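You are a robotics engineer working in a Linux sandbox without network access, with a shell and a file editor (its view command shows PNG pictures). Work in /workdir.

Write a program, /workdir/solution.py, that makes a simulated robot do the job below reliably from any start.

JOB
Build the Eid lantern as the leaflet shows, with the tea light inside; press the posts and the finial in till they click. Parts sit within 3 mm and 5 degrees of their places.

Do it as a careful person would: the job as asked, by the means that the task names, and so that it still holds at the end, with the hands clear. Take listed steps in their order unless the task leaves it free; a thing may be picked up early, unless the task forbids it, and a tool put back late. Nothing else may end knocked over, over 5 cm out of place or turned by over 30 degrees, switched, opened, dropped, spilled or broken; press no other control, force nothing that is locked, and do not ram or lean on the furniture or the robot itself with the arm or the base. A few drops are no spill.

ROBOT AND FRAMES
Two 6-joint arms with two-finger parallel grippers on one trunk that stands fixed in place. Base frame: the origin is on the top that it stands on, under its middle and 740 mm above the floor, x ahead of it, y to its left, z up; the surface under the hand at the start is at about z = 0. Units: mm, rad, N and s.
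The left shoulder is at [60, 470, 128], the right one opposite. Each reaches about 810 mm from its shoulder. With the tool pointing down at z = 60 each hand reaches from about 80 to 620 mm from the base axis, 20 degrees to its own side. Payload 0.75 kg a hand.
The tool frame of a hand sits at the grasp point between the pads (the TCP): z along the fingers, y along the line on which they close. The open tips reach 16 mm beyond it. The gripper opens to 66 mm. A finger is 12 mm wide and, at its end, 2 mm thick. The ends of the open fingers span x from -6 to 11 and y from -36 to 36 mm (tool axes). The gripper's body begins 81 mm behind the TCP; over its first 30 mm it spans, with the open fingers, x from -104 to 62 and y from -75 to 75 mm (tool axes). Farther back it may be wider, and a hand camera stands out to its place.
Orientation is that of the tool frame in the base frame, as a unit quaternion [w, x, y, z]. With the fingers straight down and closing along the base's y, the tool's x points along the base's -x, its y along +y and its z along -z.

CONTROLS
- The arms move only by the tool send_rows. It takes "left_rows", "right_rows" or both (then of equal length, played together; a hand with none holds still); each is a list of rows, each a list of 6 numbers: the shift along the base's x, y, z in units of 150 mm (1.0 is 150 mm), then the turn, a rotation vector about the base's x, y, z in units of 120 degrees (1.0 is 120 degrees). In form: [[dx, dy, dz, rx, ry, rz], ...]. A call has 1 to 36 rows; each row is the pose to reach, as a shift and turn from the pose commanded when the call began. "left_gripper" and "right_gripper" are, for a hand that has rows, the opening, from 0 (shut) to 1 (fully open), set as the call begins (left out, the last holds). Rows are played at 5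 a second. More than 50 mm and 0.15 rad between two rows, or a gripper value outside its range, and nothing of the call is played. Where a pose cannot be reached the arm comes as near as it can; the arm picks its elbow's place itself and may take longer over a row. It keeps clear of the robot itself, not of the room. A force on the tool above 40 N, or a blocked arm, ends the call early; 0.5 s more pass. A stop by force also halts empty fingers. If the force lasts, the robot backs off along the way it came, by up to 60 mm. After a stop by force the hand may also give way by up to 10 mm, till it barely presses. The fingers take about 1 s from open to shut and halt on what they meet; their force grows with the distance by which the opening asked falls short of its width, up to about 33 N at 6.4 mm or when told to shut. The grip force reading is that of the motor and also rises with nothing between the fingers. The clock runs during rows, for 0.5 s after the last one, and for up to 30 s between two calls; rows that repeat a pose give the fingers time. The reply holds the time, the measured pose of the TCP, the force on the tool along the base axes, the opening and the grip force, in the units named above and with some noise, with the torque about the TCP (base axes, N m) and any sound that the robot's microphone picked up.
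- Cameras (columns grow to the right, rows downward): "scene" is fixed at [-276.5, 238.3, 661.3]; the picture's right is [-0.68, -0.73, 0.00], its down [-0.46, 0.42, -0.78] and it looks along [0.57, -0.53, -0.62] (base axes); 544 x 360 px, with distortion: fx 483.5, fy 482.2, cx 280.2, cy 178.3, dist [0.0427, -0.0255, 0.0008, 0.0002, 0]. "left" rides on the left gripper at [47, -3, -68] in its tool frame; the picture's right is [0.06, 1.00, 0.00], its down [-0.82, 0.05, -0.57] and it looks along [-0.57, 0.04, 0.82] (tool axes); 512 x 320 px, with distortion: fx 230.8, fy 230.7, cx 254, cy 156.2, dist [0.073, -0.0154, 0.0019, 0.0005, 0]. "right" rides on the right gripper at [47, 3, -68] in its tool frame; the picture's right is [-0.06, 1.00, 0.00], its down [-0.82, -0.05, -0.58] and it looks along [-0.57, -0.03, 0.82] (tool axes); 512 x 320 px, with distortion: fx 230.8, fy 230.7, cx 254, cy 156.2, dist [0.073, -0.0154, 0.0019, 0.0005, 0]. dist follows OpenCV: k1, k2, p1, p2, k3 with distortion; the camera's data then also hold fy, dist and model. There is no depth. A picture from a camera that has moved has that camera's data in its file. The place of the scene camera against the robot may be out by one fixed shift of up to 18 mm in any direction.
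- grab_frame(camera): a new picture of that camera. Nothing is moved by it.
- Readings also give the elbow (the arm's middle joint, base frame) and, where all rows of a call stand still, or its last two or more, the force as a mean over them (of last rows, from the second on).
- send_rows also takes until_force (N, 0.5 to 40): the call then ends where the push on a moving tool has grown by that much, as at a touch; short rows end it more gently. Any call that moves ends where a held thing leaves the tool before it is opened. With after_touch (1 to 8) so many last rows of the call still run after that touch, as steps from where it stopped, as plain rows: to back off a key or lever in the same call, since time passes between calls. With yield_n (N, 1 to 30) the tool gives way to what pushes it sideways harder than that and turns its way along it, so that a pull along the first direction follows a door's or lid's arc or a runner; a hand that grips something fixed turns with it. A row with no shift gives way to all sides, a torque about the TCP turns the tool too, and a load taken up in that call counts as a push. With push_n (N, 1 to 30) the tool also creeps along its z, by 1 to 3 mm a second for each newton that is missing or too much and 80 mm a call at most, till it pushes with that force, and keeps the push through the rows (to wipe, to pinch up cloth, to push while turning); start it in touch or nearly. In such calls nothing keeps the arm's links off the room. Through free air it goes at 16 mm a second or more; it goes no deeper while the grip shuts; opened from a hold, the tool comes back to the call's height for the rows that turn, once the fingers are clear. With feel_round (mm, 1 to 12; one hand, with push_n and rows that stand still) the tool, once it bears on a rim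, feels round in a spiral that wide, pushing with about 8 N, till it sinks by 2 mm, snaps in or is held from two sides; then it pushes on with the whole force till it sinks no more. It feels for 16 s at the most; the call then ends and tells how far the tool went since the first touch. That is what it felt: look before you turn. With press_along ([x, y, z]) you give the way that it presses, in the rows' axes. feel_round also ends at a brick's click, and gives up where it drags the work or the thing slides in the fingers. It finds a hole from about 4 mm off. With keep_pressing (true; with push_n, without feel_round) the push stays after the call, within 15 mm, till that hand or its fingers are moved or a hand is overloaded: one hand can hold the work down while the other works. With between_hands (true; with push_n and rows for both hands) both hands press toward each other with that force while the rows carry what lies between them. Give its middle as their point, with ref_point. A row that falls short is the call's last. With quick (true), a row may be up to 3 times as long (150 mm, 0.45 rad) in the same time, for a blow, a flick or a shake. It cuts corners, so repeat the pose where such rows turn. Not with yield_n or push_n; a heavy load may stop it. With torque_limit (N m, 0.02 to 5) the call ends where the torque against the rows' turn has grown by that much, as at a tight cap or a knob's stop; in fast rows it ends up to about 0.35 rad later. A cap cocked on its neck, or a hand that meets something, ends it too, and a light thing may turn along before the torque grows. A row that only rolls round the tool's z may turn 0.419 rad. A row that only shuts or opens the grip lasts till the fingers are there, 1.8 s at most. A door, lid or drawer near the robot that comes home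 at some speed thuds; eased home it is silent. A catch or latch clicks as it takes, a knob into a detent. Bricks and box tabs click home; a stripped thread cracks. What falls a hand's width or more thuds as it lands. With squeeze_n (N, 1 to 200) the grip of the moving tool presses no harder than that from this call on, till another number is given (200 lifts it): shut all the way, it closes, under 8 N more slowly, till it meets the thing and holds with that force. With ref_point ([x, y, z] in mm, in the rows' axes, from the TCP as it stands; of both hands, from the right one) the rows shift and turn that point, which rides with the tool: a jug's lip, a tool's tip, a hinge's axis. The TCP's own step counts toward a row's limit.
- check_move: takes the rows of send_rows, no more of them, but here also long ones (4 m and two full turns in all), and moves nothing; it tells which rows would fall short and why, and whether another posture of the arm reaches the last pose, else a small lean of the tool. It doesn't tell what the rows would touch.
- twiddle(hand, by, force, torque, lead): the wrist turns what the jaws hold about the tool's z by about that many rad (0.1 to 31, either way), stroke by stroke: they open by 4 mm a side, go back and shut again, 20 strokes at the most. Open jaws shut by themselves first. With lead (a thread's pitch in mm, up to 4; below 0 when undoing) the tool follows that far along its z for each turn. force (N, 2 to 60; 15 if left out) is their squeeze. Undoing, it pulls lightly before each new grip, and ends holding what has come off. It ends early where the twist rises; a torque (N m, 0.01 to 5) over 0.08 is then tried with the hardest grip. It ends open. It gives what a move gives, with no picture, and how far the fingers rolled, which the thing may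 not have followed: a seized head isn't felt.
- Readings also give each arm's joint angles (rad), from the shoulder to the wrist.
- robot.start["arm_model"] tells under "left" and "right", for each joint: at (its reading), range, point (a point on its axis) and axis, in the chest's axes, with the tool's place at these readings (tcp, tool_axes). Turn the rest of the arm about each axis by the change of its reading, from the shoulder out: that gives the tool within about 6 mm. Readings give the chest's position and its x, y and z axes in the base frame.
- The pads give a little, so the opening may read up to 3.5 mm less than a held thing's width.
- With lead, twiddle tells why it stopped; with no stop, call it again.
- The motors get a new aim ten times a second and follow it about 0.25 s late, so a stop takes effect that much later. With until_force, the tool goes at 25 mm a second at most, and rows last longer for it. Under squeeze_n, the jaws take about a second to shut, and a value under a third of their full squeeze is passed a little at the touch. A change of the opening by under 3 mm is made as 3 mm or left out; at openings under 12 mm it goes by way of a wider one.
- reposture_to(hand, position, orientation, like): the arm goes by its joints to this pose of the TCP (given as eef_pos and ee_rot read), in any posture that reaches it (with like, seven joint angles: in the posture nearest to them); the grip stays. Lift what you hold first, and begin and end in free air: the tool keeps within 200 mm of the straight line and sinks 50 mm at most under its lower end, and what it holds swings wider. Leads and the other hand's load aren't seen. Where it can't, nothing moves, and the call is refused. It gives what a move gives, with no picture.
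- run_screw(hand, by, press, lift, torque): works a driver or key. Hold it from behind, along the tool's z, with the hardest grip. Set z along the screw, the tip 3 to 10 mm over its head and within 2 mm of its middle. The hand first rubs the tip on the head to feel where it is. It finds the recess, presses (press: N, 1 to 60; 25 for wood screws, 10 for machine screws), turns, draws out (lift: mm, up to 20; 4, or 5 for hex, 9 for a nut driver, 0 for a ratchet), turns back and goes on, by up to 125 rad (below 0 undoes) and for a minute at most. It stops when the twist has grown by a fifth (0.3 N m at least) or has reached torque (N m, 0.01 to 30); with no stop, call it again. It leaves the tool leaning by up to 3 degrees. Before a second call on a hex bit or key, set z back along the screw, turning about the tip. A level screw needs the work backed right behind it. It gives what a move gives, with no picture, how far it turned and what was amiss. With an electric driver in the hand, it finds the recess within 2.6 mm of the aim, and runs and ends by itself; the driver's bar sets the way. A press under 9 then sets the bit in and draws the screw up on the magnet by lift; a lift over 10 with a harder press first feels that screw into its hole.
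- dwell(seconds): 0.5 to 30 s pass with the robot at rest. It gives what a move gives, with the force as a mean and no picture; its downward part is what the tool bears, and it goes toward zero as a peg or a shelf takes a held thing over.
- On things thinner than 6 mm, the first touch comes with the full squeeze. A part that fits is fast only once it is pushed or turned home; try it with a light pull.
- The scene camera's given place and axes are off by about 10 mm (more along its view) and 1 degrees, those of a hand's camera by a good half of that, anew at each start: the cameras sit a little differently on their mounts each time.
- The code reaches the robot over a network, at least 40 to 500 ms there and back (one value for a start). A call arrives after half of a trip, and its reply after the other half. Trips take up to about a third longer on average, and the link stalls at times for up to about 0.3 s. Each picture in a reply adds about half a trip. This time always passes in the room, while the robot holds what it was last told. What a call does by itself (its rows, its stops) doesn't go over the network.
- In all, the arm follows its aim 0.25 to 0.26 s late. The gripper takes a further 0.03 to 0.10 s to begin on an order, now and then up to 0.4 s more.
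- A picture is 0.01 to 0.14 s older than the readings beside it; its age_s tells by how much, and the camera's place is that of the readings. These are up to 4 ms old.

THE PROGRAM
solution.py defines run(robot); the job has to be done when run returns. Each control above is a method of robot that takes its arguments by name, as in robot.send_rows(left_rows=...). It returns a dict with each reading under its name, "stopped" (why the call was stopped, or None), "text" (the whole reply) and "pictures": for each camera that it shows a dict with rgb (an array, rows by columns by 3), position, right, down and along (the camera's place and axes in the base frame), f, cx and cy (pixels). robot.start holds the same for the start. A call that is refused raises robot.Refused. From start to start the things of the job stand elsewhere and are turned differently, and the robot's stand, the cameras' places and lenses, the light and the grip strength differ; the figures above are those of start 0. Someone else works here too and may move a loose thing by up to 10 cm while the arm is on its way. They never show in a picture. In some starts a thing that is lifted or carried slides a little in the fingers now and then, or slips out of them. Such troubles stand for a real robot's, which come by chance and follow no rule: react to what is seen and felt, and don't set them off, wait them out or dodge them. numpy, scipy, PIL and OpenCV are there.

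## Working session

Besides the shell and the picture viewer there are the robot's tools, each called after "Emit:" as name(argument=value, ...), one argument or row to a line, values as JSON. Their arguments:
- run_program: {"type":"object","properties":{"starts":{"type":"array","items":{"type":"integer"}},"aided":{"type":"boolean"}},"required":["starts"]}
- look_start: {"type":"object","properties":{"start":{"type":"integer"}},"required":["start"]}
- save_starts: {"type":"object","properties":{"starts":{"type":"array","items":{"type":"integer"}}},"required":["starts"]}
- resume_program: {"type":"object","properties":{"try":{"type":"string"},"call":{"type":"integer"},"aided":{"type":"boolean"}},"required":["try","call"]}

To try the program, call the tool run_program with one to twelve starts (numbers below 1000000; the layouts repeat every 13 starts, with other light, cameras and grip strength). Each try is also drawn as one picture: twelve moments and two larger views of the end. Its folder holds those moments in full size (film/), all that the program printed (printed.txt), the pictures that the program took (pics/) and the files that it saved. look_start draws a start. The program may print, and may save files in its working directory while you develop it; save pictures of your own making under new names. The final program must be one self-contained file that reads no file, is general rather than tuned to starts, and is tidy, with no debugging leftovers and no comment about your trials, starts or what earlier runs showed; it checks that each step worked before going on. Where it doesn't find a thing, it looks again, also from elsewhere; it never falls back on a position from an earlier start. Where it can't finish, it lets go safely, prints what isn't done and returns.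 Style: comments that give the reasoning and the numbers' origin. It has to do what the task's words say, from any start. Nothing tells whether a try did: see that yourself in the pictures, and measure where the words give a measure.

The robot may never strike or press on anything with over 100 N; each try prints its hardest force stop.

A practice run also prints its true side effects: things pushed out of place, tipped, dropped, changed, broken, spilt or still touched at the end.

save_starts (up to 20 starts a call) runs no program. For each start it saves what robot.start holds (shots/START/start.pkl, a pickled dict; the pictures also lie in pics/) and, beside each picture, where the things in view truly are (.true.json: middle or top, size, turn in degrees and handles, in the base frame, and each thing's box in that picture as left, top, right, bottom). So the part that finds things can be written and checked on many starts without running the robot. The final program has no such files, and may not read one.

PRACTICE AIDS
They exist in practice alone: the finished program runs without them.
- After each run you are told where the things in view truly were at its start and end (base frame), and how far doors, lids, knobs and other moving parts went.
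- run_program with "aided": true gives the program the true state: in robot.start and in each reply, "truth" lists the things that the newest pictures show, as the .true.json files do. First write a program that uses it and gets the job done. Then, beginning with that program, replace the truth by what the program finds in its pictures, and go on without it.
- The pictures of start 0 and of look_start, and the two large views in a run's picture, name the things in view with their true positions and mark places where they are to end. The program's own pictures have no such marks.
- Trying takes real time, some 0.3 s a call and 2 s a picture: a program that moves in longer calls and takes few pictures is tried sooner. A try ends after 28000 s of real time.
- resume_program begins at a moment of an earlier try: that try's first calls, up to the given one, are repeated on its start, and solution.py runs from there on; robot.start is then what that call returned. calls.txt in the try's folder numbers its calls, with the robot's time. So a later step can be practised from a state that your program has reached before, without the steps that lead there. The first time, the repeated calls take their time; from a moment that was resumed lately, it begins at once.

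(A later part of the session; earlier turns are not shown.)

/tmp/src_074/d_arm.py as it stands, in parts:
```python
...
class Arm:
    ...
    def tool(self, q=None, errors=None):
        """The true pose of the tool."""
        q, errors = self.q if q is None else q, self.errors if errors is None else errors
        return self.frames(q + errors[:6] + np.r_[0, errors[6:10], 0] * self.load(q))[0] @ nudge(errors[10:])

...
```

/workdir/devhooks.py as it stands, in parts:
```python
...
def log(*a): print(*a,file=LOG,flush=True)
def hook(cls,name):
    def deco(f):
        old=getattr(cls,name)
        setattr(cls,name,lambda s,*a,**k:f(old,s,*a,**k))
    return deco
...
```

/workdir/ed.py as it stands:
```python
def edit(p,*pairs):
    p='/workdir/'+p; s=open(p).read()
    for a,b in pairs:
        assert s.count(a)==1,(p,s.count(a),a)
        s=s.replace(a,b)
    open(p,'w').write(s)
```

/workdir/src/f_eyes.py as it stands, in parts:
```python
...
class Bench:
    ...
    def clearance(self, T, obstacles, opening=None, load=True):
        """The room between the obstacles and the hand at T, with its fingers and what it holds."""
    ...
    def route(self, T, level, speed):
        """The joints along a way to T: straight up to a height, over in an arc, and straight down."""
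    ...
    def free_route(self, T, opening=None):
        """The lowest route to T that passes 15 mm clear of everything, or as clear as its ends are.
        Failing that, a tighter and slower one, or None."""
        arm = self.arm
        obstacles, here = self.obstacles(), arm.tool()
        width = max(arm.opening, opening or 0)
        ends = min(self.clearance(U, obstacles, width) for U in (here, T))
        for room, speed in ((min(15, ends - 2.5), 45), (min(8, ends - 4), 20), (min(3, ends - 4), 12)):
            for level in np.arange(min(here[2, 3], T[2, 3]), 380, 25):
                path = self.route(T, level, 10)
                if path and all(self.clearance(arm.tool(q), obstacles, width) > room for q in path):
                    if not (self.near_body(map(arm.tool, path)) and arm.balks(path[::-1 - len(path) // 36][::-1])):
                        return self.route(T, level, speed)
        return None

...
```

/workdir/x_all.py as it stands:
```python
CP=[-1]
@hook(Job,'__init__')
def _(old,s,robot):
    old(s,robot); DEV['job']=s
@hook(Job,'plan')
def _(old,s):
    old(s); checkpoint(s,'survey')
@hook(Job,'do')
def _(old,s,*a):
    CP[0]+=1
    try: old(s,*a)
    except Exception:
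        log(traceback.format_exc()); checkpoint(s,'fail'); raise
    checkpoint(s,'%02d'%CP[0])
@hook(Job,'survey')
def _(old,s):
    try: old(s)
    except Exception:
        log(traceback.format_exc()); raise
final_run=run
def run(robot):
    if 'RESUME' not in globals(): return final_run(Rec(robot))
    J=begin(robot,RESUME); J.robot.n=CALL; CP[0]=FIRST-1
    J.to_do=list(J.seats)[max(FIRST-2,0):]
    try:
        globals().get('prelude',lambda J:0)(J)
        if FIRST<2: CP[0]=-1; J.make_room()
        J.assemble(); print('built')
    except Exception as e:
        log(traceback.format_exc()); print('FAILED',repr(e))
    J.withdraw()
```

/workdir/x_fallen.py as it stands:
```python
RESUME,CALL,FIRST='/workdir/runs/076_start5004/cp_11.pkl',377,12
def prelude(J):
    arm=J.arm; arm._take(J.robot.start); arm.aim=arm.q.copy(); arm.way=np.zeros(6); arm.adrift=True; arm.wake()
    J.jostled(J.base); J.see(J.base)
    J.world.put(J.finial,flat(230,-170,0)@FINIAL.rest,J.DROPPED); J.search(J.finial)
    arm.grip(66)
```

```bash
cd /workdir && tail -32 runs/077_start5004/log.txt | cut -c1-170 | tail -12; python3 - <<'EOF'
from ed import edit
edit('src/f_eyes.py',
('''        """The lowest route to T that passes 15 mm clear of everything, or as clear as its ends are.
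        Failing that, a tighter and slower one, or None."""
        arm = self.arm
        obstacles, here = self.obstacles(), arm.tool()
        width = max(arm.opening, opening or 0)
        ends = min(self.clearance(U, obstacles, width) for U in (here, T))
        for room, speed in ((min(15, ends - 2.5), 45), (min(8, ends - 4), 20), (min(3, ends - 4), 12)):
            for level in np.arange(min(here[2, 3], T[2, 3]), 380, 25):
                path = self.route(T, level, 10)
                if path and all(self.clearance(arm.tool(q), obstacles, width) > room for q in path):
''',
'''        """The lowest route to T that passes 15 mm clear of everything. Failing that, a tighter and slower one,
        or None. Right over an end it need only be as clear as that is, and 1 mm more for each 4 mm aside."""
        arm = self.arm
        obstacles, here = self.obstacles(), arm.tool()
        width = max(arm.opening, opening or 0)
        ends = [(U[:2, 3], self.clearance(U, obstacles, fingers)) for U, fingers in ((here, width), (T, opening))]

        def passes(U, room, give):
            near_ends = (clear - give + np.linalg.norm(U[:2, 3] - at) / 4 for at, clear in ends)
            return self.clearance(U, obstacles, width) > min(room, *near_ends)
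        for room, give, speed in ((15, 2.5, 45), (8, 4, 20), (3, 4, 12)):
            for level in np.arange(min(here[2, 3], T[2, 3]), 380, 25):
                path = self.route(T, level, 10)
                if path and all(passes(arm.tool(q), room, give) for q in path):
'''))
EOF
cat > x_routes.py <<'EOF'
def old_route(self,T,opening):
    arm = self.arm
    obstacles, here = self.obstacles(), arm.tool()
    width = max(arm.opening, opening or 0)
    ends = min(self.clearance(U, obstacles, width) for U in (here, T))
    for room, speed in ((min(15, ends - 2.5), 45), (min(8, ends - 4), 20), (min(3, ends - 4), 12)):
        for level in np.arange(min(here[2, 3], T[2, 3]), 380, 25):
            path = self.route(T, level, 10)
            if path and all(self.clearance(arm.tool(q), obstacles, width) > room for q in path): return level,speed
@hook(Bench,'route')
def _(old,s,T,level,speed):
    DEV['route']=(level,speed); return old(s,T,level,speed)
@hook(Bench,'free_route')
def _(old,s,T,opening=None):
    import sys
    t=time.process_time(); p=old(s,T,opening); t=time.process_time()-t; new=DEV['route'] if p else None
    if sys._getframe(2).f_code.co_name=='travel':
        def tight(r):
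            if r is None: return 'none'
            obs=s.obstacles(); here=s.arm.tool(); P=[s.arm.tool(q) for q in s.route(T,r[0],10)]
            P=[U for U in P if min(np.linalg.norm((U-V)[:2,3]) for V in (here,T))>20]
            return 'level %d speed %d mid %.0f'%(r[0],r[1],min([99]+[s.clearance(U,obs,opening) for U in P]))
        o=old_route(s,T,opening)
        log('   route',s.held.name if s.held else '-','| same' if o==new else '| OLD '+tight(o),'| NEW',tight(new),'%.1fs'%t)
    return p
EOF
./build.sh x_all.py x_routes.py x_fallen.py
```

```text
    setattr(cls,name,lambda s,*a,**k:f(old,s,*a,**k))
                                     ~^^^^^^^^^^^^^^
  File "solution.py", line 2291, in _
    log('%3d   !! SEARCH'%s.robot.n,thing.name); r=old(s,thing,*a,**k); log('   found',thing.name,six(s.world.where(thing))*[1,1,1,57.3,57.3,57.3]); return r
                                                   ~~~^^^^^^^^^^^^^^^^
  File "solution.py", line 1398, in search
    raise Gone(f"the {thing.name} is nowhere to be seen")
<run_path>.Gone: the base is nowhere to be seen

473  775.2 !! LOST finial tool [ 331.1 -444.8  198.2] o0.0 stopped in row 5 (right hand): the held thing left the tool; the commanded pose is now the measured one : thud
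stopped in row 5 (right hand): th
474  777.5 rise     tool [ 331.1 -445.2  281.3] F [-1.5 -0.3 -2.1] o0.0  
2383 solution.py
```

Emit:
resume_program(
  try="075_start5004",
  call=377,
  aided=false,
)

```text
start 5004: the program ran to its end; ended at 704 s after 87 calls; force stops 0; side effects: none; picture: runs/078_start5004/film.png
truly, at the start (base frame, mm): lantern base middle [285.0, -191.0, 11.0], turned 174.0 degrees; green lantern panel middle [417.0, -26.0, 57.0], turned -101.0 degrees; purple lantern panel middle [384.0, -19.0, 57.0], turned -101.0 degrees; purple lantern panel middle [317.0, -6.0, 57.0], turned -101.0 degrees; green lantern panel middle [350.0, -12.0, 57.0], turned -101.0 degrees; battery tea light middle [93.0, -231.0, 18.0], turned -60.0 degrees; lantern roof middle [327.0, -416.0, 39.0], turned -116.0 degrees; lantern post middle [219.0, 42.0, 65.0], turned -101.0 degrees; lantern post middle [208.0, -13.0, 65.0], turned -101.0 degrees; lantern post middle [273.0, 32.0, 65.0], turned -101.0 degrees; lantern post middle [262.0, -23.0, 65.0], turned -101.0 degrees; crescent finial middle [392.0, -230.0, 9.0], turned 143.0 degrees; green t-shirt middle [254.0, 258.0, 23.0], its own corners (two of the hem, then the upper outer ends) [[165.0, 238.0, 2.0], [235.0, 179.0, 15.0], [309.0, 170.0, 11.0], [219.0, 359.0, 1.0]], the middle of its top edge [361.0, 225.0, 14.0], 24% lying open; lantern parts board middle [311.0, -390.0, 10.0], turned -88.0 degrees; lantern leaflet middle [569.0, -170.0, 133.0], turned -90.0 degrees
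truly, at the end (base frame, mm): lantern base middle [277.0, -198.0, 11.0], turned 175.0 degrees; purple lantern panel middle [281.0, -156.0, 67.0], turned 175.0 degrees; green lantern panel middle [235.0, -195.0, 67.0], turned -94.0 degrees; lantern roof middle [278.0, -198.0, 142.0], turned -5.0 degrees; lantern post middle [232.0, -236.0, 62.0], turned -95.0 degrees; lantern post middle [239.0, -152.0, 62.0], turned -96.0 degrees; lantern post middle [322.0, -159.0, 62.0], turned -95.0 degrees; crescent finial middle [278.0, -198.0, 186.0], turned 85.0 degrees; green t-shirt middle [254.0, 258.0, 23.0], its own corners (two of the hem, then the upper outer ends) [[165.0, 238.0, 2.0], [235.0, 179.0, 15.0], [309.0, 170.0, 11.0], [219.0, 359.0, 1.0]], the middle of its top edge [361.0, 225.0, 14.0], 24% lying open; lantern parts rack middle [306.0, -4.0, 11.0], turned -101.0 degrees; lantern parts board middle [311.0, -390.0, 10.0], turned -88.0 degrees
built
```

```bash
cd /workdir && ls && wc -l src/*.py && cat build.sh && awk 'length>120' src/*.py | head && diff -r src /tmp/src_074
```

```text
__pycache__
build.sh
dev.py
devhooks.py
ed.py
ev.sh
geofit.py
kin.py
layouts.py
m_base.py
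m_common.py
m_finger.py
m_joint.py
m_joint2.py
m_joint3.py
m_joint4.py
m_kin.py
m_lag.py
m_rack.py
m_roof.py
mc.py
mc2.py
pics
pix.py
plot.py
relook.py
res.sh
runs
selfcol.py
selfcol2.py
selfcol3.py
sheet.py
shots
slides.py
sol_mod.py
solution.py
src
start0
t1.py
t10.py
t11.py
t12.py
t13.py
t14.py
t15.py
t16.py
t17.py
t2.py
t3.py
t4.py
t5.py
t6.py
t7.py
t8.py
t9.py
t_click.py
t_cover.py
t_d.py
t_dir.py
t_err.py
t_f2.py
t_f3.py
t_f4.py
t_f5.py
t_fall.py
t_fin.py
t_fin2.py
t_find.py
t_fs.py
t_guard.py
t_j6.py
t_lean.py
t_mount.py
t_mount2.py
t_mount3.py
t_near.py
t_near2.py
t_near3.py
t_near4.py
t_p.py
t_p2.py
t_rim.py
t_rim2.py
t_rough.py
t_sh.py
t_sl.py
t_stand.py
t_stand2.py
t_tl.py
t_tl2.py
t_up.py
t_wall.py
t_wall2.py
t_wall3.py
t_wall4.py
tmp
x_all.py
x_ask.py
x_check.py
x_drop.py
x_fall.py
x_fallen.py
x_fg.py
x_fin.py
x_joint.py
x_only.py
x_pan.py
x_pdrop.py
x_pdrop2.py
x_pfall.py
x_pop.py
x_posts.py
x_press.py
x_res.py
x_roof.py
x_roof2.py
x_room.py
x_room2.py
x_routes.py
x_survey.py
x_t.py
x_tea.py
    89 src/a_head.py
   368 src/b_vision.py
   155 src/c_shapes.py
   325 src/d_arm.py
   202 src/e_world.py
   389 src/f_eyes.py
   670 src/g_job.py
  2198 total
#!/bin/bash
# build.sh [experiment file]: with a file, a development build; without, the final program
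cd /workdir
if [ -n "$1" ]; then cat src/*.py devhooks.py "$@" > solution.py; else cat src/*.py > solution.py; fi
python3 -m py_compile solution.py && wc -l solution.py
diff -r src/f_eyes.py /tmp/src_074/f_eyes.py
345,346c345,346
<         """The lowest route to T that passes 15 mm clear of everything. Failing that, a tighter and slower one,
<         or None. Right over an end it need only be as clear as that is, and 1 mm more for each 4 mm aside."""
---
>         """The lowest route to T that passes 15 mm clear of everything, or as clear as its ends are.
>         Failing that, a tighter and slower one, or None."""
350,355c350,351
<         ends = [(U[:2, 3], self.clearance(U, obstacles, fingers)) for U, fingers in ((here, width), (T, opening))]
< 
<         def passes(U, room, give):
<             near_ends = (clear - give + np.linalg.norm(U[:2, 3] - at) / 4 for at, clear in ends)
<             return self.clearance(U, obstacles, width) > min(room, *near_ends)
<         for room, give, speed in ((15, 2.5, 45), (8, 4, 20), (3, 4, 12)):
---
>         ends = min(self.clearance(U, obstacles, width) for U in (here, T))
>         for room, speed in ((min(15, ends - 2.5), 45), (min(8, ends - 4), 20), (min(3, ends - 4), 12)):
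358c354
<                 if path and all(passes(arm.tool(q), room, give) for q in path):
---
>                 if path and all(self.clearance(arm.tool(q), obstacles, width) > room for q in path):
367,369c363
<             # Fingers that are to narrow do so on the way there, and then need less room.
<             narrower = opening if opening is not None and opening < self.arm.opening else None
<             self.travel(self.reachable(pose(self.arm.tool()[:3, :3], self.MIDDLE)), narrower, False)
---
>             self.travel(self.reachable(pose(self.arm.tool()[:3, :3], self.MIDDLE)), None, False)
```

```bash
cd /workdir && cat runs/078_start5004/log.txt | head -150; cat x_routes.py; cat ev.sh
```

```text
379   look base 1.00/6 post 1.00/10 post 0.62/8 roof 0.85/362 s2.0   -> tool [ 151.3 -222.7  281.8]
379   !! SEARCH finial
   found finial [ 213.53 -160.93    6.37  -84.34  -27.4   -51.05]
381  563.5 grip     tool [ 151.9 -222.4  282.2] F [-1.  -1.4 -1.5] o66.1  
   grip for finial 1 [ 213.53 -160.93    6.37]
   !! Trouble the hand finds no way to take the finial
   grip for finial 1 [ 213.53 -160.93    6.37]
   !! Trouble the hand finds no way to take the finial
   !! SHOVE finial [ 213.53 -160.93    6.37]
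382  563.5 ask pose [ 202. -148.   12.] yes
383  563.5 ask pose [ 180. -187.   12.] yes
384  563.5 ask pose [ 225. -109.   12.] yes
   route - | OLD level 96 speed 45 mid -2 | NEW none 4.9s
   route - | same | NEW level 280 speed 45 mid 83 0.0s
385  580.7 travel   tool [ 279.  -380.5  280.7] F [-1.7 -0.3 -1.2] o0.0  
386  580.7 ask route [ 228. -111.   47.] yes
   route - | OLD level 171 speed 45 mid 7 | NEW level 196 speed 45 mid 20 0.6s
387  587.4 travel   tool [ 228.  -110.5   45.9] F [-0.1  0.1  0.6] o0.0  
388   look finial 0.81/97 s2.6   -> tool [ 229.2 -110.2   46.8]
389  589.0 straight tool [ 227.8 -113.1   20.2] F [0.  0.3 1.7] o0.0  
390  590.1 inch     tool [ 228.  -112.4   15.7] F [0.6 0.  1.5] o0.0  
391  591.1 inch     tool [ 227.8 -112.5   14.6] F [-0.1  0.8  1.3] o0.0  
392  592.2 inch     tool [ 228.3 -112.4   12.7] F [-0.2 -0.3  0. ] o0.0  
393  595.4 straight tool [ 181.4 -193.5   12.5] F [ 0.8  1.9 -1.8] o0.0  
394  597.3 rise     tool [ 180.  -194.7   55.8] F [-0.4 -0.8 -1.1] o0.0  
394   !! SEARCH finial
   found finial [ 208.97 -222.07    9.62   54.74  -95.52  -92.88]
   shoved to [ 208.97 -222.07    9.62]
   grip for finial 0 [ 208.97 -222.07    9.62]
396  597.3 ask route [ 190. -230.   76.] yes
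   route - | same | NEW level 56 speed 45 mid 99 0.1s
397  604.3 travel   tool [ 189.4 -229.1   76.9] F [ 0.3  2.7 -0.1] o27.0  
398   look finial 0.67/57 s1.0   -> tool [ 189.5 -228.5   76.9]
399  606.5 straight tool [ 194.3 -222.5   36.7] F [0.1 0.6 0.6] o27.0  
400   look finial 0.68/132 s2.2   -> tool [ 194.  -222.3   36.8]
401  607.9 straight tool [ 195.4 -221.6   26.1] F [-1.  -2.6  1.1] o27.0  
402  608.9 inch     tool [ 197.8 -220.8   21.5] F [-0.5 -1.9  0.1] o27.0  
403  610.0 inch     tool [ 198.  -220.4   19.3] F [-2.9 -3.7  8.4] o27.4  
404  611.2 relax    tool [ 197.9 -220.5   19.4] F [-1.1  0.6  1.1] o27.2  
405  613.1 grip     tool [ 197.6 -220.8   19.3] F [ 0.1 -0.3  0.4] o16.0  
406  615.0 straight held [-68.06 -28.68  29.67] [ 92.92 -21.83 -25.77] F [-0.2 -1.1 -1.7] o16.0  
   route finial | same | NEW level 40 speed 45 mid 11 0.1s
408  618.2 travel   held [-120.1   -32.92   34.22] [ 91.5  -12.37 -11.88] F [ 0.2  2.2 -1. ] o16.2  
409   look finial 0.78/125 s1.9  grip [-1.54  0.81  0.11 -2.93 -2.15 -0.99] -> held [-119.13  -32.67   34.97] [ 94.37  -9.5  -12.57]
410  620.0 straight held [-119.31  -34.15   16.6 ] [ 91.48 -12.14 -11.85] F [ 0.  -2.9 -0.7] o16.2  
411  621.0 inch     held [-119.41  -33.96   13.48] [ 91.36 -12.22 -11.74] F [-0.7 -2.1 -0.5] o16.2  
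412  622.1 inch     held [-119.2   -32.49   10.71] [ 91.37 -12.15 -11.41] F [ 0.2 -0.9  0.3] o16.2  
413  623.2 inch     held [-119.05  -31.21   10.08] [ 91.3  -12.12 -12.06] F [ 0.5 -0.6  1.8] o16.2  
414  624.2 inch     held [-119.11  -30.41    9.51] [ 91.43 -11.69 -12.42] F [ 0.1 -0.1  8.5] o16.2  
415  625.5 relax    held [-118.89  -30.09    9.76] [ 91.58 -11.45 -12.31] F [0.1 0.1 2.2] o16.2  
416  627.0 grip     held [-119.2   -30.4     9.61] [ 91.45 -11.62 -12.32] F [-0.3 -0.1 -0.2] o27.2  
417  628.8 rise     tool [ 145.8 -219.5   63.6] F [-0.8 -0.6 -1.9] o27.2  
   route - | same | NEW level 63 speed 45 mid 99 0.0s
418  630.8 travel   tool [ 144.2 -221.5   76.3] F [ 0.1 -2.4 -0.5] o27.2  
419   look finial 0.85/53 s2.0   -> tool [ 143.1 -221.4   76.6]
420  632.9 straight tool [ 145.7 -216.2   34.6] F [ 0.  -0.4  0.3] o27.2  
421   look finial 0.76/121 s4.6   -> tool [ 146.2 -216.4   34.3]
422  634.2 straight tool [ 146.3 -217.    23.1] F [-0.1  0.9  0.7] o27.2  
423  635.3 inch     tool [ 146.  -216.8   18.7] F [-0.1  0.5  1.1] o27.2  
424  636.4 inch     tool [ 146.4 -216.4   16.3] F [-0.7  0.1  1.8] o27.2  
425  638.4 grip     tool [ 146.1 -216.5   15.8] F [-0.7  0.9  4.3] o16.4  
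426  640.3 straight held [-119.51  -29.21   29.43] [ 88.18 -16.72  -6.47] F [ 0.1  0.1 -2.2] o16.4  
   route finial | same | NEW level 212 speed 45 mid 16 2.5s
428  652.3 travel   held [  0.68   0.84 201.81] [ 0.32 -0.87  0.46] F [-2.6 -1.2 -1.3] o16.4  
429   look roof 0.93/138 finial 0.82/113 s1.9  grip [ 0.57 -0.2  -0.46  2.18  0.8  -0.42] -> held [  0.03   1.32 202.46] [-0.42 -1.72  2.51]
430  654.4 straight held [  0.2    2.14 189.75] [-0.01 -0.48  0.62] F [ 3.7  2.3 -0.3] o16.4  
431   look roof 0.93/143 finial 0.79/112 s2.2  grip [ 0.07  0.03 -0.09  0.2   0.09 -0.14] -> held [ -0.34   1.49 189.34] [ 0.1  -0.58  0.83]
432  656.2 inch     held [ -0.64   1.29 188.33] [ 0.13 -0.51  0.79] F [ 3.4  1.6 -0.2] o16.4  
433  657.2 inch     held [  0.11   0.88 187.04] [ 0.21 -0.36  0.84] F [ 2.4  2.4 -0.1] o16.4  
434  658.2 inch     held [ -0.23  -0.24 184.88] [ 0.19 -0.3   0.71] F [ 1.   0.8 -0.1] o16.4  
435  659.3 inch     held [  0.21   0.53 184.03] [ 0.35 -0.25  0.57] F [ 2.7 -0.5  0.1] o16.4  
436  660.4 inch     held [ -0.65   0.43 182.09] [ 0.19 -0.23  0.58] F [2.5 2.4 1.3] o16.4  
437  661.5 inch     held [ -0.33   0.44 180.32] [0.54 0.02 0.33] F [0.8 0.8 0.9] o16.4  
438  662.5 inch     held [ -0.65   0.6  178.84] [0.53 0.08 0.44] F [1.1 0.3 0.6] o16.4  
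439  663.6 inch     held [ -0.22   0.21 177.75] [0.83 0.23 0.75] F [0.1 1.3 0.3] o16.4  
440  664.7 inch     held [  0.06   0.16 176.75] [0.82 0.34 0.7 ] F [1.5 0.8 2.5] o16.4  
441  665.7 inch     held [ -0.24   0.23 175.84] [0.92 0.29 0.6 ] F [1.8 0.1 3.5] o16.4  
442  667.2 push     held [ -0.19   0.34 175.45] [0.82 0.24 0.52] F [ 0.4 -0.2  5.7] o16.4  
443   look roof 0.98/195 finial 0.73/114 s0.9  grip [ 0.14  0.09 -0.34  0.05 -0.03 -0.22] -> held [  0.23   0.45 175.52] [0.94 0.29 0.88]
444  669.4 relax    held [  0.41   0.67 175.72] [0.96 0.28 0.79] F [1.4 0.8 2. ] o16.4  
445  671.1 grip     held [  0.64   0.56 175.54] [0.95 0.23 0.94] F [1.3 0.6 0.6] o36.4  
446  672.9 rise     tool [ 285.1 -206.5  230.5] F [-0.9  0.7 -1.7] o36.4  
   route - | same | NEW level 230 speed 45 mid 18 0.1s
447  677.8 travel   tool [ 184.1 -191.6  253.5] F [1.2 2.3 0.7] o36.4  
448   look base 1.00/2 post 1.00/6 post 1.00/2 roof 0.90/260 finial 0.58/78 s2.8   -> tool [ 183.6 -191.8  253.5]
   route - | same | NEW level 253 speed 45 mid 40 0.1s
449  680.8 travel   tool [ 276.6 -198.8  266.6] F [-1.2 -2.2 -1.5] o28.3  
450   look roof 1.00/258 finial 0.58/65 s1.8   -> tool [ 276.5 -198.6  266.3]
451  683.1 straight tool [ 277.2 -198.6  228.2] F [1.4 2.4 1. ] o28.3  
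452   look roof 0.97/263 finial 0.58/88 s1.9   -> tool [ 277.2 -198.6  228.1]
453  684.6 straight tool [ 277.5 -200.   212.4] F [-0.7  0.1  0.6] o28.3  
454  685.6 inch     tool [ 279.1 -197.8  208.7] F [0.5 0.1 2. ] o28.3  
455  686.7 inch     tool [ 278.9 -198.1  205.3] F [0.9 0.7 0.7] o28.3  
456  688.8 grip     tool [ 278.6 -198.1  204.4] F [-0.1 -0.6  2. ] o1.8  
457  690.2 push     held [  0.47   0.06 172.25] [-0.22 -0.13  0.32] F [-0.   1.4 14.9] o1.8  
458  691.7 push     held [  0.19   0.04 171.05] [-0.22 -0.13  0.5 ] F [-0.5  0.3 18.8] o1.8  heard: snap
459  694.5 relax    held [  0.02   0.28 171.46] [-0.3  -0.22  0.49] F [ 0.  -0.5 -0.7] o1.8  
460  696.6 grip     held [  0.63   0.24 171.58] [-0.13 -0.21  0.49] F [ 0.2  0.2 -0.2] o35.8  
461  698.4 rise     tool [ 279.2 -197.3  249.4] F [-2.1 -2.2 -1.8] o35.8  
   route - | same | NEW level 249 speed 45 mid 30 0.1s
462  700.6 travel   tool [ 183.8 -188.   251.7] F [1.7 2.1 1.2] o35.8  
463   look base 1.00/2 post 1.00/8 roof 0.91/264 finial 0.46/79 s0.9   -> tool [ 183.7 -188.2  251.9]
  seated finial [-0.03  0.03 -0.02 -0.02 -0.02  0.02]
== checkpoint 12 call 463 t 700.6
464  703.7 rise     tool [ 182.6 -188.   332.2] F [-0.7 -2.8 -1.9] o35.8  
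def old_route(self,T,opening):
    arm = self.arm
    obstacles, here = self.obstacles(), arm.tool()
    width = max(arm.opening, opening or 0)
    ends = min(self.clearance(U, obstacles, width) for U in (here, T))
    for room, speed in ((min(15, ends - 2.5), 45), (min(8, ends - 4), 20), (min(3, ends - 4), 12)):
        for level in np.arange(min(here[2, 3], T[2, 3]), 380, 25):
            path = self.route(T, level, 10)
            if path and all(self.clearance(arm.tool(q), obstacles, width) > room for q in path): return level,speed
@hook(Bench,'route')
def _(old,s,T,level,speed):
    DEV['route']=(level,speed); return old(s,T,level,speed)
@hook(Bench,'free_route')
def _(old,s,T,opening=None):
    import sys
    t=time.process_time(); p=old(s,T,opening); t=time.process_time()-t; new=DEV['route'] if p else None
    if sys._getframe(2).f_code.co_name=='travel':
        def tight(r):
            if r is None: return 'none'
            obs=s.obstacles(); here=s.arm.tool(); P=[s.arm.tool(q) for q in s.route(T,r[0],10)]
            P=[U for U in P if min(np.linalg.norm((U-V)[:2,3]) for V in (here,T))>20]
            return 'level %d speed %d mid %.0f'%(r[0],r[1],min([99]+[s.clearance(U,obs,opening) for U in P]))
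        o=old_route(s,T,opening)
        log('   route',s.held.name if s.held else '-','| same' if o==new else '| OLD '+tight(o),'| NEW',tight(new),'%.1fs'%t)
    return p
#!/bin/bash
# events and attempts per step of a run
for d in runs/$1_start*; do
 echo -n "${d#runs/}: "; awk '/== checkpoint/{if($3!="survey"&&$3>="02")printf "%d",n; n=0} /look/&&prev~/inch|push/{n++} !/!!/{prev=$0}' $d/log.txt; echo " $(cat $d/printed.txt | head -3 | cut -c1-200)"
 grep -h "!!\|MISSING\|pop\|thud" $d/log.txt | sed -e 's/  */ /g' -e 's/look .*MISSING/MISSING/' -e 's/grip.*//' | cut -c1-${2:-120} | sed 's/^/      /'
done
```

```bash
cd /workdir && ./build.sh x_all.py x_routes.py
```

```text
2377 solution.py
```

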